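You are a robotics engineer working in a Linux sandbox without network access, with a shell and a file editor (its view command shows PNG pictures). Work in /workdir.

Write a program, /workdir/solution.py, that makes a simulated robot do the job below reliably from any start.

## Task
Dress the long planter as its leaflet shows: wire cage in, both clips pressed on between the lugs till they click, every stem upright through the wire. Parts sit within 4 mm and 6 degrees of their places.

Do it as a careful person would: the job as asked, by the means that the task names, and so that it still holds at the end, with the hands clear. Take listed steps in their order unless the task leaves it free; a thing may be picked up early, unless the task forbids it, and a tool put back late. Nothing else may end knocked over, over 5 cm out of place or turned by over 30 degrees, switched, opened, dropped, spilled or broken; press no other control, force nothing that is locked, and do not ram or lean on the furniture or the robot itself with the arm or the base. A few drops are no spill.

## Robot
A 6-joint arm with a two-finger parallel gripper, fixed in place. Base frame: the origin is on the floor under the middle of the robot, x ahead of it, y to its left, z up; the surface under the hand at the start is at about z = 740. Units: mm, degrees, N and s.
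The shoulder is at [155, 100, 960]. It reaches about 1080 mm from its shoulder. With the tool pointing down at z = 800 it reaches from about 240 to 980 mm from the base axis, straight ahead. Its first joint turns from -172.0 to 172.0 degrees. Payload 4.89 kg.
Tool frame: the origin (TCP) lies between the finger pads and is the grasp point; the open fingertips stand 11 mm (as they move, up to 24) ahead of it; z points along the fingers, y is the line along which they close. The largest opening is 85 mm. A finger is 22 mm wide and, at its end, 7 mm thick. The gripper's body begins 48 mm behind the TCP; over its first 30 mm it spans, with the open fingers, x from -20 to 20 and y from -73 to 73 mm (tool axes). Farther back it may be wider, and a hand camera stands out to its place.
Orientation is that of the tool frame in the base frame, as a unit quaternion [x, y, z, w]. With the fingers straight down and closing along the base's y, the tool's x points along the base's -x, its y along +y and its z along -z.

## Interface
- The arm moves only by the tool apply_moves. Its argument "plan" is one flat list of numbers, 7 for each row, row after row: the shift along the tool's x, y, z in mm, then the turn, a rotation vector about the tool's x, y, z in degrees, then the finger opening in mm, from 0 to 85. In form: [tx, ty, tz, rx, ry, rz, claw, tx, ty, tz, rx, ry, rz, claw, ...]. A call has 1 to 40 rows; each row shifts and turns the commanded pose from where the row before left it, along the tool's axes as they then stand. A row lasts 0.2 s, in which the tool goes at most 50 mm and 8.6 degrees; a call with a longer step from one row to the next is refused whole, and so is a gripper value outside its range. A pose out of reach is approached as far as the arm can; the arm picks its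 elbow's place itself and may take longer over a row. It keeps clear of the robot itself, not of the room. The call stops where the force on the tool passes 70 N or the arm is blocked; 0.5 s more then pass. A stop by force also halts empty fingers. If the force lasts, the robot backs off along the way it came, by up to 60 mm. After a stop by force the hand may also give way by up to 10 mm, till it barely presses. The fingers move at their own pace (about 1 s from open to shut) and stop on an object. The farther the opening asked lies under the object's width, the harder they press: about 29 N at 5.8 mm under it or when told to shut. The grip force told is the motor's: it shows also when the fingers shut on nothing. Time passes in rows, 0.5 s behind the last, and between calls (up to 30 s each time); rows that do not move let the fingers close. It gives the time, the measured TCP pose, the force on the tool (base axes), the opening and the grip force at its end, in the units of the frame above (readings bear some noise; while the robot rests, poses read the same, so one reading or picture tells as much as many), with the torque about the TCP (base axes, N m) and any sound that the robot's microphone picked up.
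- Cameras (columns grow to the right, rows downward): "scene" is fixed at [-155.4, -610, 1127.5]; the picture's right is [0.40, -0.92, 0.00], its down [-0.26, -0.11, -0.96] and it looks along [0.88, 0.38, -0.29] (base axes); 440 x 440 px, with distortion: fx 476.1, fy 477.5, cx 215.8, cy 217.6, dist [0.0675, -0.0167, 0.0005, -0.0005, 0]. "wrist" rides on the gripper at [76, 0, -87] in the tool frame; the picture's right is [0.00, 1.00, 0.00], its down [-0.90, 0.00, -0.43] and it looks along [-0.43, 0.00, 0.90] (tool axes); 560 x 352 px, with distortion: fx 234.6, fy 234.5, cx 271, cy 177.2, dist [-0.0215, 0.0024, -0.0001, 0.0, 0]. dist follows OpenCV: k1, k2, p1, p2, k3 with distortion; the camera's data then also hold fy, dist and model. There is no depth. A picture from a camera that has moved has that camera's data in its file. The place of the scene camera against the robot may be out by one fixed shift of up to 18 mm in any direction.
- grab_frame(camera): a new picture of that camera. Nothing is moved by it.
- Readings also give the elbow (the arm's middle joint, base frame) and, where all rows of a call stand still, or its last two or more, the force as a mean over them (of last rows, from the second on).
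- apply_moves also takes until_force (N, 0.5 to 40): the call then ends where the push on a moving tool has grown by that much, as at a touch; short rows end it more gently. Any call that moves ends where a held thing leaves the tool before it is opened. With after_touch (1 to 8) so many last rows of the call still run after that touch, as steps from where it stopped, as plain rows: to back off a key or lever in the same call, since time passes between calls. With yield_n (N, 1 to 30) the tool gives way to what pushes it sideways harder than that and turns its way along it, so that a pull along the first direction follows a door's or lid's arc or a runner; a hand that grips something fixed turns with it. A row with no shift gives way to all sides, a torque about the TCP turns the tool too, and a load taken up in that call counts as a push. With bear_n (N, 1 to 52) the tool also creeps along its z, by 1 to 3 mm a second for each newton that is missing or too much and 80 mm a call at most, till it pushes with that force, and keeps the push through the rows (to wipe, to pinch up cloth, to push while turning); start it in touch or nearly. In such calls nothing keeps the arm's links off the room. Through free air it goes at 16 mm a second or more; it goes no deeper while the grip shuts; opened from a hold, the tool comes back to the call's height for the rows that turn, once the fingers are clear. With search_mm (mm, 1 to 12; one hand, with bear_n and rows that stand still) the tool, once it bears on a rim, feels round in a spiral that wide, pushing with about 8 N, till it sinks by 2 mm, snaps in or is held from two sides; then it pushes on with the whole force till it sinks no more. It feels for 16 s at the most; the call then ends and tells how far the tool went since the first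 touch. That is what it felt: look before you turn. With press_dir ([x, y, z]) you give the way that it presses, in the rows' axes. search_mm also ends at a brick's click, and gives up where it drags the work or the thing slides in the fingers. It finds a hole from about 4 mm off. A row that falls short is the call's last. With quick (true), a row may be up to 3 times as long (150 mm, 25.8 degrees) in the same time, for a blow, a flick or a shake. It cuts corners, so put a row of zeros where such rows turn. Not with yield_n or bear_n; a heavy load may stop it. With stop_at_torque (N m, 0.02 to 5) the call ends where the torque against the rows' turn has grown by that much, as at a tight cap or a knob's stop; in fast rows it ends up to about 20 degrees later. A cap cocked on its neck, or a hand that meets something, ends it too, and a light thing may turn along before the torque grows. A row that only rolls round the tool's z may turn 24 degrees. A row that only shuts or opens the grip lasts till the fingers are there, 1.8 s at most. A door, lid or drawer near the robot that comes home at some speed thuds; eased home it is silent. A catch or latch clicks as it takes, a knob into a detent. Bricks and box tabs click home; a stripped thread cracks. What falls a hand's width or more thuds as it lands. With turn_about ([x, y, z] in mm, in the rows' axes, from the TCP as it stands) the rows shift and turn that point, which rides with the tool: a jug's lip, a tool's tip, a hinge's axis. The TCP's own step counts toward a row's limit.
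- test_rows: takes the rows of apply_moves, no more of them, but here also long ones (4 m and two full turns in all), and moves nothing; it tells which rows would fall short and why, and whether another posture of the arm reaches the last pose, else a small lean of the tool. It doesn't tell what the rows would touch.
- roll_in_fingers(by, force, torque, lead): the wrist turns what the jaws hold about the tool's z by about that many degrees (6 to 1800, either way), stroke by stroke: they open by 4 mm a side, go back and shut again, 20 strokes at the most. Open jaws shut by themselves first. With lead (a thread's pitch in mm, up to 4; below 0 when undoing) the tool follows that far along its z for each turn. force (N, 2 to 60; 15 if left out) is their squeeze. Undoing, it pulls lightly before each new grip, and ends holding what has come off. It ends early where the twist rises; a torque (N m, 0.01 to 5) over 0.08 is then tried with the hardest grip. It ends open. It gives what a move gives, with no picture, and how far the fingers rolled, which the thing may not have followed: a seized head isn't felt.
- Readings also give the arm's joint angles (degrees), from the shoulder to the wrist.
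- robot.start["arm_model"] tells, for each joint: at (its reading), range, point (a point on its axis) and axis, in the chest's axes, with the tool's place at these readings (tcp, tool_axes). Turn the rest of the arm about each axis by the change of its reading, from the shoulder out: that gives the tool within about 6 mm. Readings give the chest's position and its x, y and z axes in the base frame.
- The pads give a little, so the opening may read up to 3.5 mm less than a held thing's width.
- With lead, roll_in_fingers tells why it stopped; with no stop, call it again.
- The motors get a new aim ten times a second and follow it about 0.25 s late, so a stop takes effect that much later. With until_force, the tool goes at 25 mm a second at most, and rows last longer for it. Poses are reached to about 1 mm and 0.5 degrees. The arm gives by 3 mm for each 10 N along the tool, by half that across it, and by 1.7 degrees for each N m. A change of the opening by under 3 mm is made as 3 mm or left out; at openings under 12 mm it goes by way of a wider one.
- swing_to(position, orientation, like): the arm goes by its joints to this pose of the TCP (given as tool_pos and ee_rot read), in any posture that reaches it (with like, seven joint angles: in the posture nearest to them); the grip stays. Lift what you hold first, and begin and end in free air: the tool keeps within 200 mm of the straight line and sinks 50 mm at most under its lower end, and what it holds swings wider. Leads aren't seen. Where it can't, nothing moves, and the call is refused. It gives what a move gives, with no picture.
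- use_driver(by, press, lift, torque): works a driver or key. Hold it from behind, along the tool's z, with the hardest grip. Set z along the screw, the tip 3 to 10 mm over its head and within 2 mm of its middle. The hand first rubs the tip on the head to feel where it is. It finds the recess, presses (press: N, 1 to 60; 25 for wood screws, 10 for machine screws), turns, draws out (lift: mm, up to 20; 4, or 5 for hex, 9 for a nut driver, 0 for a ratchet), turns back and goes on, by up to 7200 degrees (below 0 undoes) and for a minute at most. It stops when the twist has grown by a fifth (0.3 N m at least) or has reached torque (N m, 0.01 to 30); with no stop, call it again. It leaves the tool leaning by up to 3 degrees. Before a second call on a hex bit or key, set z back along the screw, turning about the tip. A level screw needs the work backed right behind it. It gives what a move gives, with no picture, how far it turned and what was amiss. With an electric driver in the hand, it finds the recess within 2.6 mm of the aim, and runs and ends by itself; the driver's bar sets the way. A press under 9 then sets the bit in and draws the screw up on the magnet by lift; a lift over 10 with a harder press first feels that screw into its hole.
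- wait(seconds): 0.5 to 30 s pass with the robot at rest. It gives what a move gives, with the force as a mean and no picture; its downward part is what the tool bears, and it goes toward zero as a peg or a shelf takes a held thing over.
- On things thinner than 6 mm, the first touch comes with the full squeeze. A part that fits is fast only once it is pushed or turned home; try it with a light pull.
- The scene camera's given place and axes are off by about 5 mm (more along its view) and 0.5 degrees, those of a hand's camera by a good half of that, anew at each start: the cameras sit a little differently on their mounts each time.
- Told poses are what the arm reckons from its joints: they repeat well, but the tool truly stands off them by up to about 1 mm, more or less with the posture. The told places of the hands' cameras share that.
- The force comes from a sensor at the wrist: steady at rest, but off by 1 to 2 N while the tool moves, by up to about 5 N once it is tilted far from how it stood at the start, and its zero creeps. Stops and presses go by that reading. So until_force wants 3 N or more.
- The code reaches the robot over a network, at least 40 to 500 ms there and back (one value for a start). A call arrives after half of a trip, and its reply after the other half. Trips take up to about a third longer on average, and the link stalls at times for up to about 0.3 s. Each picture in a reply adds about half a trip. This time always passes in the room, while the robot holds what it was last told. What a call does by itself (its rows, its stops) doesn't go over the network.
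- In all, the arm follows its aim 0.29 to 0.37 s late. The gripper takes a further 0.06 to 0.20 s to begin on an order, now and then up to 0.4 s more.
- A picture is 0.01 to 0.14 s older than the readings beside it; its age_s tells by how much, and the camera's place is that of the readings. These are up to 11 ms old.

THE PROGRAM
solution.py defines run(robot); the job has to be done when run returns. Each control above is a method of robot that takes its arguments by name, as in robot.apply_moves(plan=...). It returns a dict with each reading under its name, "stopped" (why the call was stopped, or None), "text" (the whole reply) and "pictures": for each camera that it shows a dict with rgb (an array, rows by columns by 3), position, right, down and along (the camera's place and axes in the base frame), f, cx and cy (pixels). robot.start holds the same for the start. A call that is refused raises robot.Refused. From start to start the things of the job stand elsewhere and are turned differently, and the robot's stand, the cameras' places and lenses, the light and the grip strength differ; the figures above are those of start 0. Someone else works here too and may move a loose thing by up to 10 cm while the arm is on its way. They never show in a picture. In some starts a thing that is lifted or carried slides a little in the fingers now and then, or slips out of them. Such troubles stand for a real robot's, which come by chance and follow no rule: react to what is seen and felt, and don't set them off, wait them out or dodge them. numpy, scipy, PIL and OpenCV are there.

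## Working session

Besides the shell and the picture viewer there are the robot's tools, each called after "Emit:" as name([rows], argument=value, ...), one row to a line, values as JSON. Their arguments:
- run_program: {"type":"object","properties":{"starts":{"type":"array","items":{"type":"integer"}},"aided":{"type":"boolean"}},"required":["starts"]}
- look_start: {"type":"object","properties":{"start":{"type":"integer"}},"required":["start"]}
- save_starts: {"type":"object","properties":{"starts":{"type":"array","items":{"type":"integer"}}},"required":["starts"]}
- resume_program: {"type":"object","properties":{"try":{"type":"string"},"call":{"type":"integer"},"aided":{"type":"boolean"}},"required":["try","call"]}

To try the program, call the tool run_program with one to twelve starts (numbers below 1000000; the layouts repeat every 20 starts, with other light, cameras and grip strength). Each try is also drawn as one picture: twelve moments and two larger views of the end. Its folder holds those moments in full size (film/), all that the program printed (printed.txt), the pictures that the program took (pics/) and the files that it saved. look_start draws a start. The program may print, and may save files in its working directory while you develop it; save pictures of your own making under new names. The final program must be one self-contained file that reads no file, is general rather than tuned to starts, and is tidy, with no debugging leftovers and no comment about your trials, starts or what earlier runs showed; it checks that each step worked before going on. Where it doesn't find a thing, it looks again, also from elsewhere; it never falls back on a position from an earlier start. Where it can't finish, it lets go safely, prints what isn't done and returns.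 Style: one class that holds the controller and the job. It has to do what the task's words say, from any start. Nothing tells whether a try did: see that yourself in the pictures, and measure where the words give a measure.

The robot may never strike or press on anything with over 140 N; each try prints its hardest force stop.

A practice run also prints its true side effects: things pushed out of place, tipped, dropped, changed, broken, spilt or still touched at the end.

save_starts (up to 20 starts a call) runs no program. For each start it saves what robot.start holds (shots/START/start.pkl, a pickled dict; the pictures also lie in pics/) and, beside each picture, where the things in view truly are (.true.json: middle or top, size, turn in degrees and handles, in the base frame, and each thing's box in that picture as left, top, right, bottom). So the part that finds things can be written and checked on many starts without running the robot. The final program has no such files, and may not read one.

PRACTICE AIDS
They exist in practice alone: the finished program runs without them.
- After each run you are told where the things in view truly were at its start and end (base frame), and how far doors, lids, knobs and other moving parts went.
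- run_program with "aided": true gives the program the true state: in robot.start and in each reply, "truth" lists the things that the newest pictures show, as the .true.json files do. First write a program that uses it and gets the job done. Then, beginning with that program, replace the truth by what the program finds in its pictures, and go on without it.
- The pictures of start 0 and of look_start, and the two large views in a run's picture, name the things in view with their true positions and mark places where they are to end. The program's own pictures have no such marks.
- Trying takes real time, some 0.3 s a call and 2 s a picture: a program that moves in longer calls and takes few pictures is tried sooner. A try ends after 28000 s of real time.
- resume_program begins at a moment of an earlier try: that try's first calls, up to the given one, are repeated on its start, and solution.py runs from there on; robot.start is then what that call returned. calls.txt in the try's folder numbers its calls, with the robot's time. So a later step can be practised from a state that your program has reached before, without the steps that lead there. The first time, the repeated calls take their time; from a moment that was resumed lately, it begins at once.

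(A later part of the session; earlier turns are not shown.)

```bash
cd /workdir; ls; ls src dev runs; wc -l src/*; cat build.sh; cat src/10_head.py src/20_arm.py
```

```text
__pycache__
build.sh
dev
pics
runs
shots
solution.py
src
start0
v
dev:
base.py
cal.pkl
clear.py
e1.py
e2.py
e3.py
e4.py
geo.py
h.py
hist.py
lg.py
multi.py
show.py
t1.py
t10.py
t11.py
t12.py
t13.py
t14.py
t14b.py
t2.py
t3.py
t4.py
t5.py
t6.py
t7.py
t8.py
t9.py
why.py
wrap.py

runs:
002_start0
003_start7
004_start7
005_start7
006_start7
007_start7
008_start7
009_start0
010_start7
011_start1
011_start11
011_start13
011_start15
011_start19
011_start2
011_start3
011_start4
011_start5
011_start6
011_start8
011_start9
012_start7
013_start7
014_start0
014_start1
014_start2
014_start3
014_start4
014_start5
014_start6
014_start7
015_start0
015_start3
015_start7

src:
10_head.py
20_arm.py
30_camera.py
40_parts.py
50_stems.py
60_plan.py
70_fit.py
80_plant.py
90_run.py
  192 src/10_head.py
  170 src/20_arm.py
  116 src/30_camera.py
   94 src/40_parts.py
  133 src/50_stems.py
   82 src/60_plan.py
   82 src/70_fit.py
   60 src/80_plant.py
   14 src/90_run.py
  943 total
cd /workdir; cat src/*.py > solution.py; [ "$1" = final ] || cat dev/wrap.py >> solution.py; python3 -m py_compile solution.py
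"""Dresses the long planter: wire cage in, two rim clips on, thirteen stems through the wire.

Lengths are in mm and angles in degrees. A pose is a 4 x 4 matrix in the base frame. The frames of
the planter, the cage and the clips have x along the part; a stem's frame has its origin at the
foot and z along the shaft.
"""
import functools
import itertools
from types import SimpleNamespace

import cv2
import numpy as np
from scipy import ndimage, optimize
from scipy.spatial.transform import Rotation

UP = np.array([0.0, 0.0, 1.0])

# The fixed furniture, in the bench frame, whose x points away from the robot.
BENCH_HEADING = -45.0
BENCH_X, BENCH_Y, BENCH_Z = (420.0, 850.0), (-92.0, 530.0), 740.0
EASEL_LIP, EASEL_Y, EASEL_SLOPE = (847.0, 861.0), (0.0, 435.0), 59.0
SIDE_TABLE_CORNER = (622.0, -107.0, 900.0)
SAFE_Z = 965.0

# The arm and the hand.
CAMERA_AT, CAMERA_TILT = (76.0, 0.0, -87.5), 25.47
SHOULDER, ARM_REACH, ROLL_RANGE = (60.0, 0.0, 960.0), 808.0, 166.0
WRIST_BEHIND, WRIST_LINK, WRIST_ASIDE = 242.0, 100.0, 134.0

# The parts.
PLANTER_HALF, PLANTER_RIM, PLANTER_FLOOR, PLANTER_CORNER = (132.7, 58.3), 85.7, 6.0, 16.0
PLANTER_WALL, LUGS_X, LUGS_Y = 3.3, (95.3, 115.2), 62.5
CAGE_HALF, CAGE_DECKS, CAGE_POSTS, CAGE_PITCH = (121.7, 49.1), (10.0, 73.0), (45.0, 121.7), 15.0
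HANDLE_X, HANDLE_TOP = 22.5, 98.7
CLIP_HALF, CLIP_BAR, CLIP_BLOCK = (65.5, 7.0), 16.0, 33.0
CLIP_X, CLIP_SEAT = 105.2, 74.5
CAGE_GRIP, CAGE_WIDTH, CLIP_GRIP, CLIP_WIDTH = 102.0, 47.6, 24.5, 28.0

# A stem's head is given by its radius at some heights over the foot.
HEADS = {
    "dahlia": ((170, 8), (171, 22), (176, 25.5), (186, 23), (195, 16), (200, 5)),
    "orange": ((156, 4), (159, 12), (164, 20.5), (167, 20), (176, 10)),
    "sprig": ((140, 5), (143, 14), (150, 18), (175, 16), (190, 10), (200, 3)),
    "white": ((128, 5), (131, 14), (137, 20.5), (143, 18), (147, 10)),
    "red": ((110, 4), (114, 11), (123, 20.5), (131, 18), (136, 10)),
}
STEM_RADIUS, STAND_FLOOR, STAND_TOP, STAND_MARGIN = 2.5, 5.0, 46.0, 19.0

# Ways to hold a stem: the tool's slant against the shaft, the height of the grip over the foot, the
# grip's place across the pads and behind their tips, the width held, and the opening to come in with.
GRASPS = {
    "dahlia": [(slant, 178, 0, 11, 48.5, 64) for slant in (0, 20)],
    "orange": [(slant, 165, 0, 11, 37, 53) for slant in (0, 20)],
    "sprig": [(slant, 178, 0, 11, 21, 48) for slant in (0, 20)],
    "white": [(0, 138, 0, 11, 35.5, 51), (20, 138, 0, 11, 35.5, 51), (45, 106, -6, 5, 5, 20), (55, 113, -6, 5, 5, 20)],
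    "red": [(55, 98, -6, 5, 5, 20), (48, 95, -6, 5, 5, 20)],
}
BACK_OFF, LET_GO = 40.0, 9.0
RETREAT = ((0, 0), (BACK_OFF / 2, 0), (BACK_OFF, 0), (BACK_OFF, 30), (BACK_OFF, 60), (BACK_OFF, 90))

# A stem cannot balance on its round foot, so it is set down leaning just short of a corner of its cell.
REST_FOOT, REST_LEAN = 1.2, 2.7

# The leaflet's stems in its order: the kind and the cells. The planter's y points away from the robot.
LEAFLET = [
    ("dahlia", [(0.0, 0.0)]),
    ("orange", [(45.0, 0.0), (-45.0, 0.0)]),
    ("sprig", [(90.0, 0.0), (-90.0, 0.0)]),
    ("white", [(22.5, 39.0), (22.5, -39.0), (-22.5, 39.0), (-22.5, -39.0)]),
    ("red", [(67.5, 39.0), (-67.5, 39.0), (67.5, -39.0), (-67.5, -39.0)]),
]

# Layers of a picture that bring out one kind of thing, from the logarithms of red, green and blue.
LAYERS = {
    "grey": lambda r, g, b: (r + g + b) / 3,
    "warm": lambda r, g, b: 1.5 * r - 0.8 * b,
    "red": lambda r, g, b: r,
    "wire": lambda r, g, b: g - r,
    "yellow": lambda r, g, b: g - b,
    "shaft": lambda r, g, b: np.maximum(g - 0.6 * r - 0.4 * b - 1.2 * np.maximum(b - r, 0), 0),
}

# How a part's outline stands out from afar, given a layer's values inside, on and outside it; the
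# least ratings of that, and of the part's match from close by.
OUTLINES = {
    "cage": SimpleNamespace(layer="wire", half=CAGE_HALF, top=CAGE_DECKS[1] + 1, rough=0.4, sure=0.16,
                            contrast=lambda inner, on, outer: np.tanh((on - outer) / 0.1)),
    "planter": SimpleNamespace(layer="grey", half=PLANTER_HALF, top=PLANTER_RIM + 1, rough=0.5, sure=0.33,
                               contrast=lambda inner, on, outer: np.tanh((on - inner) / 0.3) + np.tanh((on - outer) / 0.3)),
    "clip": SimpleNamespace(layer="warm", half=CLIP_HALF, top=CLIP_BAR, rough=0.45, sure=0.48,
                            contrast=lambda inner, on, outer: np.tanh((outer - inner) / 0.6)),
}


def unit(v):
    return v / np.linalg.norm(v, axis=-1, keepdims=True)


def turn(rotvec):
    return Rotation.from_rotvec(np.asarray(rotvec, float), degrees=True).as_matrix()


def pose(at=(0, 0, 0), axes=np.eye(3)):
    out = np.eye(4)
    out[:3, :3], out[:3, 3] = axes, at
    return out


def flat(x, y, z, yaw=0.0):
    return pose((x, y, z), turn(UP * yaw))


def nudge(step):
    """The pose for a shift and a rotation vector, given as six numbers."""
    return pose(step[:3], turn(step[3:]))


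def carry(frame, points):
    return np.asarray(points, float) @ frame[:3, :3].T + frame[:3, 3]


def heading(angle):
    return np.array([np.cos(np.radians(angle)), np.sin(np.radians(angle)), 0.0])


def bearing(v):
    return np.degrees(np.arctan2(v[1], v[0]))


def wrap(angle, period=360.0):
    return (angle + period / 2) % period - period / 2


def along_lines(lines, spacing):
    """Points and tangents spread over line segments."""
    points, tangents = [], []
    for a, b in np.asarray(lines, float):
        count = max(1, round(np.linalg.norm(b - a) / spacing))
        points += [a + (b - a) * (i + 0.5) / count for i in range(count)]
        tangents += [unit(b - a)] * count
    return np.array(points), np.array(tangents)


def rectangle(half, z, corner=0.0):
    """The sides of a level rectangle, counterclockwise, without its corners."""
    (a, b), c = half, corner
    return [((-a + c, -b, z), (a - c, -b, z)), ((a, -b + c, z), (a, b - c, z)),
            ((a - c, b, z), (-a + c, b, z)), ((-a, b - c, z), (-a, -b + c, z))]


def rotation_vector(axes):
    return Rotation.from_matrix(axes).as_rotvec(degrees=True)


def tilt(frame):
    return np.degrees(np.arccos(np.clip(frame[2, 2], -1, 1)))


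def standing(foot, axis, facing):
    """A stem's pose from its foot and its axis, with x towards the bearing `facing`."""
    y = unit(np.cross(axis, heading(facing)))
    return pose(foot, np.column_stack([np.cross(y, unit(axis)), y, unit(axis)]))


def pointing_down(at, yaw, pitch=0.0):
    """The tool with its camera behind it as it faces `yaw`, the fingers swung forward by `pitch`."""
    return pose(at, turn(UP * yaw) @ turn((0, 180 - pitch, 0)))


def facing_away(frame):
    """Of a part's two like poses, the one whose y points away from the robot."""
    return frame if frame[:3, 1] @ heading(BENCH_HEADING) > 0 else frame @ flat(0, 0, 0, 180)


def shifted(frame, by):
    return pose(by) @ frame


def outside(a, b):
    """The signed distance from a right-angled corner, given those from its two faces."""
    return np.hypot(np.maximum(a, 0), np.maximum(b, 0)) + np.minimum(np.maximum(a, b), 0)


AROUND = unit(np.array([way for way in itertools.product((-1, 0, 1), repeat=3) if any(way)]))
MOUNT = pose(CAMERA_AT, turn((0, -CAMERA_TILT, 0)) @ turn(UP * 90))
BENCH = flat(0, 0, 0, BENCH_HEADING)
inv = np.linalg.inv


class PlanterDresser:
    """Holds the arm's controller, the camera work and the steps of the job."""

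    def __init__(self, robot):
        self.robot = robot
        self.absorb(robot.start)
        self.opening = 85.0
        self.load = np.zeros((0, 3))
        self.mount_error = np.eye(4)
        self.wires = self.cage_wires()
        self.planter = self.cage = self.spare = None
        self.waiting, self.planted, self.stands = [], {}, []

    # ------------------------------------------------------------------ the arm

    def absorb(self, reply):
        self.reply = reply
        self.tool = pose(reply["tool_pos"], Rotation.from_quat(reply["ee_rot"]).as_matrix())
        self.gap = reply["finger_gap"]

    def attempt(self, goals, pace, **options):
        """Leads the tool through the poses, `pace` mm a row. Tells why it was stopped, or None."""
        path = [self.tool]
        for goal in goals:
            start = path[-1]
            shift, swing = (goal - start)[:3, 3], rotation_vector(start[:3, :3].T @ goal[:3, :3])
            count = int(max(np.linalg.norm(shift) / pace, np.linalg.norm(swing) / min(8, pace / 2.5))) + 1
            path += [pose(start[:3, 3] + shift * part, start[:3, :3] @ turn(swing * part))
                     for part in np.arange(1, count + 1) / count]
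        steps = [inv(a) @ b for a, b in zip(path, path[1:])]
        rows = [[*step[:3, 3], *rotation_vector(step[:3, :3]), self.opening] for step in steps]
        for first in range(0, len(rows), 40):
            self.absorb(self.robot.apply_moves(plan=np.ravel(rows[first:first + 40]).tolist(), **options))
            if self.reply["stopped"]:
                return self.reply["stopped"]
        return None

    def move(self, *goals, pace=45.0):
        stopped = self.attempt(goals, pace)
        if stopped:
            raise RuntimeError(f"the arm was stopped: {stopped}")

    def feel(self, goals, pace, force):
        """Moves till the push has grown by `force`. Tells whether something was met."""
        stopped = self.attempt(goals, pace, until_force=force)
        if stopped and "held" in stopped:
            raise RuntimeError(f"the arm was stopped: {stopped}")
        return bool(stopped)

    def grip(self, opening):
        self.opening = float(opening)
        self.absorb(self.robot.apply_moves(plan=[0.0] * 6 + [self.opening]))
        if opening > 0:
            self.load = np.zeros((0, 3))

    def press(self, force, **options):
        """Bears straight down with this force. Tells whether a snap was heard."""
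        self.absorb(self.robot.apply_moves(plan=([0.0] * 6 + [self.opening]) * 6, bear_n=force,
                                           press_dir=(-UP @ self.tool[:3, :3]).tolist(), **options))
        return "snap" in self.reply["text"]

    @staticmethod
    def roll_of(tool):
        """How far the hand is turned about the vertical from facing the bench."""
        return wrap(bearing(np.cross(tool[:3, 1], UP)) - BENCH_HEADING)

    def pulled_in(self, tool, pivot, axis):
        """The pose, turned about a line by no more than it takes to bring it within reach, or None."""
        for angle in sorted(np.arange(-40, 41, 2), key=abs):
            turned = pose(pivot, turn(unit(axis) * angle)) @ pose(-pivot) @ tool
            if self.in_reach(turned):
                return turned
        return None

    def raised(self, tool):
        """The pose, lifted as far as needed for the hand and its load to pass over all that stands."""
        points = carry(tool, np.vstack([self.hand_points(round(self.gap)), self.load]))
        lowest = points[points[:, 2].argmin()]
        lift = UP * max(0.0, SAFE_Z - lowest[2])
        tool, lowest = shifted(tool, lift), lowest + lift
        wrist = self.wrist(tool)[0][0]
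        leaning = self.pulled_in(tool, lowest, np.cross(wrist - lowest, SHOULDER - wrist))
        return tool if leaning is None else leaning

    def travel(self, goal, pace=45.0):
        """Goes up, across and down to a pose, turning the wrist the way that its range allows."""
        ends = self.raised(self.tool), self.raised(goal)
        rolls = [self.roll_of(end) for end in ends]
        first, last = (turn(-UP * roll) @ end[:3, :3] for roll, end in zip(rolls, ends))
        swing = rotation_vector(first.T @ last)
        count = int(max(abs(rolls[1] - rolls[0]), np.linalg.norm(swing)) / 21) + 1
        across = [self.raised(pose(ends[0][:3, 3] + part * (ends[1] - ends[0])[:3, 3],
                                   turn(UP * np.interp(part, (0, 1), rolls)) @ first @ turn(swing * part)))
                  for part in np.arange(count + 1) / count]
        self.move(*across, goal, pace=pace)

    # ------------------------------------------------------------------ room for the hand

    @staticmethod
    def fingertip(gap):
        return np.interp(gap, (0, 36, 48, 85), (24, 21.5, 20.5, 11))

    @functools.cache
    def hand_points(self, gap):
        """Points on the fingers, the gripper, the camera and the wrist, in the tool frame."""
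        tip, pad = self.fingertip(gap), gap / 2
        out, back = np.interp(gap, (0, 37, 85), (62, 67, 69)), np.interp(gap, (0, 37, 85), (-64, -73, -87))
        finger = [(tip, -11, 11, pad, pad + 7), (tip - 12, -11, 11, pad, pad + 10), (tip - 36, -11, 11, pad, pad + 12),
                  (tip - 45, -14, 14, pad, pad + 30), (back + 4, -14, 14, 30, out), (back - 6, -14, 14, 30, out)]
        link = [(tip - 40, -20, 20, pad, pad + 14), (-78, -20, 20, 0, 22)]
        body = [(-78, -32, 32, 0, 40), (-100, -37, 37, 0, 38), (-200, -40, 40, 0, 40), (-300, -45, 45, 0, 45)]
        camera = [(-84, 37, 96, 0, 14), (-116, 37, 96, 0, 14)]
        plug = [(-80, -54, -31, 0, 20), (-125, -54, -31, 0, 20)]
        points = []
        for sections, spacing in ((finger, 6), (link, 12), (body, 24), (camera, 16), (plug, 15)):
            sections = np.array(sections, float)
            for z in np.linspace(sections[0, 0], sections[-1, 0], round(np.ptp(sections[:, 0]) / spacing) + 1):
                x0, x1, y0, y1 = (np.interp(-z, -sections[:, 0], column) for column in sections.T[1:])
                points += [(x, side * y, z) for x in np.linspace(x0, x1, 4) for y in np.linspace(y0, y1, 3) for side in (1, -1)]
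        return np.array(points)

    @staticmethod
    def wrist(tool):
        """The middles of the two wrist joints before the last, how far the arm stretches and the last joint's angle."""
        out = carry(tool, -WRIST_BEHIND * UP) - SHOULDER
        aside = heading(bearing(out) + np.degrees(np.arccos(min(WRIST_ASIDE / np.hypot(*out[:2]), 1))))
        link = unit(np.cross(aside, tool[:3, 2]))
        second = out + WRIST_LINK * link
        first = second - WRIST_ASIDE * aside
        return np.array([first, second]) + SHOULDER, np.linalg.norm(first), bearing(link @ tool[:3, :3])

    def in_reach(self, tool):
        """Whether the arm can get there, with its last joint turned the short way from facing the bench."""
        _, stretch, joint = self.wrist(tool)
        return stretch < ARM_REACH and abs(joint) < ROLL_RANGE and abs(joint - self.roll_of(tool)) < 90

    def obstacles(self, without=None):
        """Upright blocks round all that stands on the bench, as rows of: top's middle, yaw, half sizes, rounding."""
        blocks = list(self.stands)
        for stem in self.waiting + list(self.planted.values()):
            if stem is not without:
                rings = HEADS[stem.kind]
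                widest = max(range(len(rings)), key=lambda i: rings[i][1])
                blocks += [(*carry(stem.pose, UP * height), 0, 0, 0, radius) for height, radius in rings[widest:]]
        parts = [(0, 0, PLANTER_FLOOR + CAGE_DECKS[1] + 1, *CAGE_HALF)]
        for side in (1, -1):
            parts += [(0, side * PLANTER_HALF[1], PLANTER_RIM, PLANTER_HALF[0], 2),
                      (side * PLANTER_HALF[0], 0, PLANTER_RIM, 2, PLANTER_HALF[1]),
                      (side * HANDLE_X, 0, PLANTER_FLOOR + HANDLE_TOP + 1, 1.5, 13),
                      (side * CLIP_X, 0, CLIP_SEAT + CLIP_BAR, *CLIP_HALF[::-1]),
                      (side * CLIP_X, 0, CLIP_SEAT + CLIP_BLOCK, 7, 14)]
        yaw = np.radians(bearing(self.planter[:3, 0]))
        # Brushing the planter harms less than brushing a stem, so its parts are taken a little smaller.
        return np.array(blocks + [(*carry(self.planter, part[:3]) - 3 * UP, yaw, *part[3:], 0) for part in parts])

    def clearance(self, tool, points, blocks):
        """The least distance from the wrist and from points in the tool frame to the blocks and the furniture."""
        points = np.vstack([carry(tool, points)] + [joint + 60 * AROUND for joint in self.wrist(tool)[0]])
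        x, y, z = carry(inv(BENCH), points).T
        slope = np.radians(EASEL_SLOPE)
        easel = np.max([EASEL_LIP[0] - x, EASEL_Y[0] - y, y - EASEL_Y[1],
                        (z - EASEL_LIP[1]) * np.cos(slope) - (x - EASEL_LIP[0]) * np.sin(slope)], 0)
        side_table = np.max([SIDE_TABLE_CORNER[0] - x, y - SIDE_TABLE_CORNER[1], z - SIDE_TABLE_CORNER[2]], 0)
        least = min(easel.min() - 2, side_table.min() - 8, z.min() - BENCH_Z)
        for *top, yaw, long, short, rounding in blocks:
            reach = long + short + rounding + 20
            near = points[(z < top[2] + 20) & (np.abs(points[:, 0] - top[0]) < reach)] - top
            if len(near):
                along = np.abs(near[:, 0] * np.cos(yaw) + near[:, 1] * np.sin(yaw)) - long
                across = np.abs(near[:, 1] * np.cos(yaw) - near[:, 0] * np.sin(yaw)) - short
                least = min(least, outside(outside(along, across) - rounding, near[:, 2]).min())
        return least
```

```bash
cd /workdir; cat src/30_camera.py src/40_parts.py
```

```text
    # ------------------------------------------------------------------ pictures

    def make_view(self, picture):
        """A wrist picture with its camera's told pose; rows that the fingers may hide are left out."""
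        left, _, right = np.linalg.svd(np.array([picture["right"], picture["down"], picture["along"]]).T)
        return SimpleNamespace(
            log=np.log(picture["rgb"].astype(np.float32) + 12), told=pose(picture["position"], left @ right),
            focal=np.array([picture["f"], picture["fy"]]), centre=np.array([picture["cx"], picture["cy"]]),
            dist=picture["dist"], last_row=picture["cy"] + 0.13 * picture["fy"], layers={})

    def camera(self, view):
        return view.told @ self.mount_error

    def project(self, view, points):
        """Pixels of points in the base frame, and the pixels per mm at each of them."""
        local = carry(inv(self.camera(view)), points)
        depth = np.maximum(local[..., 2:], 1.0)
        xy = np.clip(local[..., :2] / depth, -2, 2)
        r2 = (xy ** 2).sum(-1, keepdims=True)
        pixels = xy * (1 + view.dist[0] * r2 + view.dist[1] * r2 ** 2) * view.focal + view.centre
        return pixels, view.focal[0] / depth

    @staticmethod
    def in_sight(view, pixels, margin=2):
        x, y = pixels[..., 0], pixels[..., 1]
        return (x > margin) & (x < view.log.shape[1] - 1 - margin) & (y > margin) & (y < view.last_row - margin)

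    def clear_of_fingers(self, view, points):
        return np.clip((view.last_row - self.project(view, points)[0][..., 1]) / 10, 0, 1)

    @staticmethod
    def sample(view, layer, blur, pixels):
        if (layer, blur) not in view.layers:
            smooth = cv2.GaussianBlur(LAYERS[layer](*np.moveaxis(view.log, 2, 0)), (0, 0), blur)
            view.layers[layer, blur] = cv2.resize(smooth, None, fx=3, fy=3, interpolation=cv2.INTER_CUBIC)
        index = np.moveaxis(pixels[..., ::-1], -1, 0) * 3 + 1
        return ndimage.map_coordinates(view.layers[layer, blur], index, order=1, mode="nearest")

    def across(self, view, layer, blur, points, tangents, reach):
        """A layer's values on lines and `reach` pixels to their left and right, as seen from above."""
        pixels = self.project(view, points)[0]
        way = self.project(view, points + tangents)[0] - pixels
        side = way[..., ::-1] * (1, -1) / (np.linalg.norm(way, axis=-1, keepdims=True) + 1e-9) * reach
        return self.sample(view, layer, blur, np.stack([pixels + side, pixels, pixels - side]))

    @staticmethod
    def climb(score, steps, rounds=30):
        """The numbers near zero at which the score is highest; `steps` gives their sizes."""
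        axes = np.diag(np.asarray(steps, float))

        def slope(x):
            return np.array([score(x @ axes - 0.2 * axis) - score(x @ axes + 0.2 * axis) for axis in axes]) / 0.4

        best = optimize.minimize(lambda x: -score(x @ axes), np.zeros(len(axes)), jac=slope, method="SLSQP",
                                 bounds=[(-15, 15)] * len(axes), options={"maxiter": rounds, "ftol": 1e-3})
        return best.x @ axes

    def search_outline(self, view, layer, half, z, contrast, count=1):
        """The best places for a level rectangle at height z, as (score, pose) pairs.

        `contrast` rates the values inside, on and outside one of its sides.
        """
        cell, reach, size = 2.0, 3, 200
        grid = np.dstack([*np.mgrid[-size:size + 1, -size:size + 1] * cell, np.zeros((2 * size + 1,) * 2)])
        middle = BENCH @ flat(np.mean(BENCH_X), np.mean(BENCH_Y), z)
        pixels = self.project(view, carry(middle, grid))[0]
        plan = np.float32([self.sample(view, layer, 0.8, pixels), self.in_sight(view, pixels),
                           self.on_bench(carry(middle, grid))]).transpose(1, 2, 0)
        found = []
        for yaw in range(0, 180, 3):
            turned = cv2.warpAffine(plan, cv2.getRotationMatrix2D((size, size), -yaw, 1), plan.shape[:2])
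            top, seen, allowed = turned.transpose(2, 0, 1)
            sides = []
            for axis in (0, 1):
                for sign in (1, -1):
                    rating = contrast(np.roll(top, sign * reach, axis), top, np.roll(top, -sign * reach, axis)) * seen
                    rating = ndimage.uniform_filter1d(rating, round(1.8 * half[1 - axis] / cell), 1 - axis)
                    sides.append(np.roll(rating, -sign * round(half[axis] / cell), axis))
            ends, flanks = sides[0] + sides[1], sides[2] + sides[3] + 2 * np.minimum(sides[2], sides[3])
            score = (ends + flanks) / 6 * allowed
            for _ in range(count):
                row, column = np.unravel_index(score.argmax(), score.shape)
                found.append((score[row, column],
                              middle @ flat(0, 0, BENCH_Z - z, yaw) @ pose(grid[row, column])))
                cv2.circle(score, (int(column), int(row)), round(half[0] / cell), 0, -1)
        best = []
        for score, frame in sorted(found, key=lambda item: -item[0]):
            if all(np.linalg.norm((frame - other)[:3, 3]) > half[0] for _, other in best):
                best.append((score, frame))
        return best[:count]

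    @staticmethod
    def on_bench(points):
        x, y, _ = np.moveaxis(carry(inv(BENCH), points), -1, 0)
        return (x > BENCH_X[0]) & (x < BENCH_X[1]) & (y > BENCH_Y[0]) & (y < BENCH_Y[1])

    def snap(self):
        return self.make_view(self.robot.grab_frame(camera="wrist")["pictures"]["wrist"])

    def viewpoint(self, target, yaw, slant, distance=200.0):
        """A tool pose from which the camera, facing `yaw`, sees the target `slant` off the vertical."""
        ray = heading(yaw) * np.sin(np.radians(slant)) - UP * np.cos(np.radians(slant))
        tool = pointing_down((0, 0, 0), yaw, slant - 14)
        tool = shifted(tool, target - ray * distance - carry(tool, CAMERA_AT))
        return shifted(tool, ray / ray[2] * (self.raised(tool) - tool)[2, 3])

    def look(self, target, yaw, slant, distance=200.0):
        self.travel(self.viewpoint(target, yaw, slant, distance))
        return self.snap()

    def overviews(self):
        """Pictures of the whole bench, each from elsewhere."""
        middle = carry(BENCH, (np.mean(BENCH_X) - 20, np.mean(BENCH_Y), BENCH_Z))
        for yaw, slant in ((0, 12), (0, 25), (35, 12), (-35, 12)):
            yield self.look(middle, BENCH_HEADING + yaw, slant, 560)

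    # ------------------------------------------------------------------ cage, planter and clips

    @staticmethod
    def cage_wires():
        """The cage's stout frame and the mesh of its top deck, as points and tangents."""
        low, top = CAGE_DECKS
        frame = rectangle(CAGE_HALF, low) + rectangle(CAGE_HALF, top)
        for side in (-1, 1):
            frame += [((side * x, y, low), (side * x, y, top)) for x in CAGE_POSTS for y in (-CAGE_HALF[1], CAGE_HALF[1])]
            frame += [((side * HANDLE_X, -11, HANDLE_TOP), (side * HANDLE_X, 11, HANDLE_TOP))]
        radius = CAGE_PITCH / 3 ** 0.5
        mesh = []
        for row in range(-4, 5):
            for column in range(-9, 9):
                cell = np.array([(column + row % 2 / 2) * CAGE_PITCH, row * 1.5 * radius, top])
                mesh += [(cell + radius * heading(a), cell + radius * heading(a + 60)) for a in (-30, 30, 90)]
        points, tangents = along_lines(mesh, 4.0)
        inside = (np.abs(points[:, :2]) < np.array(CAGE_HALF) - 4).all(1)
        return [np.vstack([stout, fine[inside]]) for stout, fine in zip(along_lines(frame, 4.0), (points, tangents))]

    def cage_match(self, views, frame, blur):
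        """How well the pictures show the cage's wires at this pose, from 0 to 1."""
        points, tangents = carry(frame, self.wires[0]), self.wires[1] @ frame[:3, :3].T
        total = 0.0
        for view in views:
            left, on, right = self.across(view, "wire", blur, points, tangents, 1.5 + 1.5 * blur)
            total += np.mean(np.tanh((on - (left + right) / 2) * 6) * self.clear_of_fingers(view, points))
        return total / len(views)

    def fit_flat(self, match, views, frame, reach=0, swing=0):
        """Slides and turns a part about the vertical till it matches the pictures best.

        With `reach` and `swing`, all places that many mm and degrees round the given one are tried first.
        """
        shifts = np.arange(-reach, reach + 1, 2)
        trials = [frame @ flat(x, y, 0, yaw) for x in shifts for y in shifts for yaw in np.arange(-swing, swing + 1, 1.5)]
        frame = max(trials, key=lambda trial: match(views, trial, 1.2))
        for blur in (1.2, 0.7):
            step = self.climb(lambda s: 100 * match(views, frame @ flat(s[0], s[1], 0, s[2]), blur), (1, 1, 0.5))
            frame = frame @ flat(step[0], step[1], 0, step[2])
        return frame, match(views, frame, 0.7)

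    def calibrate(self, views, frame):
        """Finds how the camera truly sits on the hand, from views of the cage from several sides."""
        self.mount_error = np.eye(4)
        frame = self.fit_flat(self.cage_match, views[:1], frame, 10, 3)[0]
        rows, places = [], []
        for view in views:
            place = self.fit_flat(self.cage_match, [view], frame, 16)[0][:3, 3]
            ray = place + UP * CAGE_DECKS[1] - view.told[:3, 3]
            shift = view.told[:3, :3] - np.outer(ray / ray[2], view.told[2, :3])
            rows.append(np.c_[-shift[:2], np.eye(2)])
            places.append(place[:2])
        guess = np.linalg.lstsq(np.vstack(rows + [0.2 * np.eye(3, 5)]), np.r_[np.ravel(places), 0, 0, 0], rcond=None)[0]
        frame = pose((*guess[3:], BENCH_Z), frame[:3, :3])
        state = np.r_[guess[:3], np.zeros(7)]
        spread = np.array([3, 3, 4, 0.5, 0.5, 0.5, 99, 99, 0.5, 99])

        def score(values, blur):
            self.mount_error = nudge(values[:6])
            return 100 * self.cage_match(views, frame @ flat(*values[6:]), blur) - 0.05 * np.sum((values / spread) ** 2)

        for blur in (1.2, 0.7):
            state = state + self.climb(lambda s: score(state + s, blur), (1, 1, 1, 0.25, 0.25, 0.25, 1, 1, 1, 0.5), 60)
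        self.mount_error = nudge(state[:6])
        return frame @ flat(*state[6:])

    def planter_match(self, views, frame, blur):
        """How well the pictures show the planter's bright rim and dark lugs at this pose."""
        rim, rim_way = along_lines(rectangle(PLANTER_HALF, PLANTER_RIM, PLANTER_CORNER), 4.0)
        lugs, lug_way = along_lines([((sx * x, sy * (LUGS_Y - 1.5), PLANTER_RIM - 1), (sx * x, sy * (LUGS_Y + 1.5), PLANTER_RIM - 1))
                                     for x in LUGS_X for sx in (-1, 1) for sy in (-1, 1)], 1.5)
        inward = np.cross(UP, rim_way) * PLANTER_WALL / 2
        total = 0.0
        for view in views:
            for edge, sign in ((rim + inward, -1), (rim - inward, 1)):
                left, _, right = self.across(view, "grey", blur, carry(frame, edge), rim_way @ frame[:3, :3].T, blur)
                rise = np.tanh(sign * (left - right) * 5)
                total += np.mean(np.maximum(rise, -0.3 * rise) * self.clear_of_fingers(view, carry(frame, edge))) / 3
            left, on, right = self.across(view, "grey", blur, carry(frame, lugs), lug_way @ frame[:3, :3].T, 2.5 + blur)
            total += np.mean(np.tanh((left + right) / 2 - on) * self.clear_of_fingers(view, carry(frame, lugs))) / 3
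        return total / len(views)

    def clip_match(self, views, frame, blur):
        """How well pictures from above show the dark outline of a clip at this pose."""
        points, tangents = along_lines(rectangle(CLIP_HALF, CLIP_BAR - 1, 1.0), 2.0)
        weights = np.where(np.abs(tangents[:, 1]) > 0.5, 3.0, np.abs(points[:, 0]) > 20)
        total = 0.0
        for view in views:
            inside, _, outside = self.across(view, "red", blur, carry(frame, points), tangents @ frame[:3, :3].T, blur)
            contrast = (np.exp(outside) - np.exp(inside)) / np.median(np.exp(outside))
            total += np.average(np.tanh(contrast * 2), weights=weights)
        return total / len(views)
```

```bash
cd /workdir; cat src/50_stems.py
```

```text
    # ------------------------------------------------------------------ finding stems

    def shaft_rating(self, view, points, tangent, blur):
        """How much the picture looks like the middle of a shaft at these points, from 0 to 1."""
        pixels, scale = self.project(view, points)
        left, on, right = self.across(view, "shaft", blur, points, tangent, scale * (STEM_RADIUS + 1) + blur)
        rating = np.tanh(np.maximum(on - (left + right) / 2 - 0.3 * np.abs(left - right), 0) * 3)
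        return rating * self.in_sight(view, pixels)

    def fit_shaft(self, views, stem, low, high, blurs=(2.0, 1.0)):
        """Shifts and tilts a standing stem till its shaft matches between two heights over the foot."""
        heights = np.arange(low, high, 2.0)[:, None] * UP
        middle = pose(UP * (low + high) / 2)

        def moved(s):
            return stem @ middle @ nudge([s[0], s[1], 0, s[2], s[3], 0]) @ inv(middle)

        def ratings(trial, blur):
            return [self.shaft_rating(view, carry(trial, heights), trial[:3, 2], blur).mean() for view in views]

        for blur in blurs:
            stem = moved(self.climb(lambda s: 100 * np.mean(ratings(moved(s), blur)) - 0.01 * s @ s, (1, 1, 1.5, 1.5)))
        return stem, np.array(ratings(stem, blurs[-1]))

    def shaft_candidates(self, views, middle, reach):
        """Places round `middle` where all pictures show an upright shaft over the stand's top."""
        cell = 2.0
        grid = np.mgrid[-reach:reach:cell, -reach:reach:cell].transpose(1, 2, 0) + middle[:2]
        votes = np.zeros((len(views),) + grid.shape[:2])
        for vote, view in zip(votes, views):
            for height in range(50, 110, 6):
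                points = np.dstack([grid, np.full(vote.shape, BENCH_Z + STAND_FLOOR + height)])
                vote += self.shaft_rating(view, points, UP, 1.5) / 10
        score = np.sqrt(votes).mean(0) ** 2
        peaks = (score == ndimage.maximum_filter(score, 7)) & (score > 0.06)
        return [flat(*place, BENCH_Z + STAND_FLOOR) for place in grid[peaks][np.argsort(-score[peaks])][:25]]

    def head_rating(self, view, stem, kind):
        """The share of the place of this kind's head that has its colour, or None if it is out of sight."""
        (low, _), (high, _) = HEADS[kind][0], HEADS[kind][-1]
        spots = [(0, 0, 0)] + [radius * heading(a) for radius in (5, 10) for a in range(0, 360, 45)]
        pixels = self.project(view, carry(stem, np.array(spots) + UP * (low + high) / 2))[0]
        if not self.in_sight(view, pixels).all():
            return None
        wire, yellow, grey = (self.sample(view, layer, 1.0, pixels) for layer in ("wire", "yellow", "grey"))
        red, green = -wire, 0.6 * wire + 0.4 * yellow
        return np.mean({
            "dahlia": (red > 0.35) & (red < 1.2) & (yellow < 0.17),
            "orange": (red > 0.65) & (yellow > 0.1),
            "sprig": (green > 0.06) & (red < 0.02),
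            "white": 0.8 * ((green < 0.08) & (red < 0.25) & (grey > np.median(view.log) - 0.4)),
            "red": (red > 0.85) & (yellow < 0.15),
        }[kind])

    def name_stem(self, views, stem):
        """The kind whose head the pictures show on this shaft, and how surely."""
        votes = {}
        for kind in HEADS:
            ratings = [rating for view in views if (rating := self.head_rating(view, stem, kind)) is not None]
            votes[kind] = np.mean(np.sqrt(ratings)) ** 2 if len(ratings) > 1 else 0.0
        kind = max(votes, key=votes.get)
        return kind, votes[kind]

    def stems_in(self, views, middle):
        """The stems that stand round `middle` outside the planter."""
        found = []
        for place in self.shaft_candidates(views, middle, 200):
            stem, _ = self.fit_shaft(views, place, STAND_TOP, 108)
            kind, _ = self.name_stem(views, stem)
            stem, ratings = self.fit_shaft(views, stem, STAND_TOP, HEADS[kind][0][0] - 8, (1.0,))
            kind, sureness = self.name_stem(views, stem)
            shaft = np.mean(np.sqrt(ratings)) ** 2 * (2.5 if kind == "sprig" else 1)
            if shaft > 0.18 and sureness > 0.45 and tilt(stem) < 9 and not self.over_planter(stem[:3, 3]):
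                found.append(SimpleNamespace(kind=kind, pose=stem, score=shaft * sureness))
        return found

    def over_planter(self, point):
        return (np.abs(carry(inv(self.planter), point)[:2]) < PLANTER_HALF).all()

    def visible(self, eye, points):
        """Which points no head and no part of the planter hides from the eye."""
        def at(z):
            part = np.maximum((z - points[:, 2:]) / (eye[2] - points[:, 2:]), 0)
            return points + part * (eye - points), part[:, 0] > 0

        clear = np.ones(len(points), bool)
        for stem in self.waiting + list(self.planted.values()):
            for height, radius in HEADS[stem.kind]:
                ring = carry(stem.pose, UP * height)
                crossing, below = at(ring[2])
                clear &= ~below | (np.linalg.norm(crossing - ring, axis=1) > radius + 3)
        crossing, below = at(self.planter[2, 3] + PLANTER_RIM)
        x, y, _ = np.abs(carry(inv(self.planter), crossing)).T
        inside = (x < CLIP_X - CLIP_HALF[1] - 3) & (y < PLANTER_HALF[1] - 4)
        beyond = (x > PLANTER_HALF[0] + 4) | (y > PLANTER_HALF[1] + 4)
        return clear & (~below | (inside if self.over_planter(points[0]) else beyond))

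    def viewpoints_for(self, stem, low, count):
        """Tool poses whose pictures together tell most about a shaft from the height `low` up."""
        heights = np.arange(low, HEADS[stem.kind][0][0], 4.0)
        points = carry(stem.pose, heights[:, None] * UP)
        options = []
        for roll in range(-150, 151, 15):
            for slant in (22, 34, 46):
                tool = self.viewpoint(points.mean(0), BENCH_HEADING + roll, slant)
                if self.in_reach(tool) and self.clearance(tool, self.hand_points(85), []) > 20:
                    eye = carry(tool, CAMERA_AT)
                    side = heading(BENCH_HEADING + roll + 90)[:2]
                    rows = np.array([np.r_[side, side * (height - 60) / 50] for height in heights])[self.visible(eye, points)]
                    weight = np.sin(np.radians(slant)) * (250 / np.linalg.norm(eye - points.mean(0))) ** 2
                    options.append((tool, rows.T @ rows * weight * (1 - abs(roll) / 900)))

        def worth(chosen):
            return np.linalg.det(sum(told for _, told in chosen) + 0.01 * np.eye(4))

        chosen = list(max(itertools.combinations(options, 2), key=worth))
        while len(chosen) < count:
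            unused = [option for option in options if not any(option is other for other in chosen)]
            chosen.append(max(unused, key=lambda option: worth(chosen + [option])))
        return sorted((tool for tool, _ in chosen), key=lambda tool: abs(self.roll_of(tool) - self.roll_of(self.tool)))

    def measure_stem(self, stem, low, count=2):
        """Looks at a standing stem from several sides and updates its pose. Tells whether it is there."""
        views = []
        for tool in self.viewpoints_for(stem, low, count):
            self.travel(tool)
            views.append(self.snap())
        fitted, ratings = self.fit_shaft(views, stem.pose, low, HEADS[stem.kind][0][0] - 4)
        there = ratings.min() > (0.06 if stem.kind == "sprig" else 0.12) and tilt(fitted) < 15
        if there:
            stem.pose = fitted
        return there, views
```

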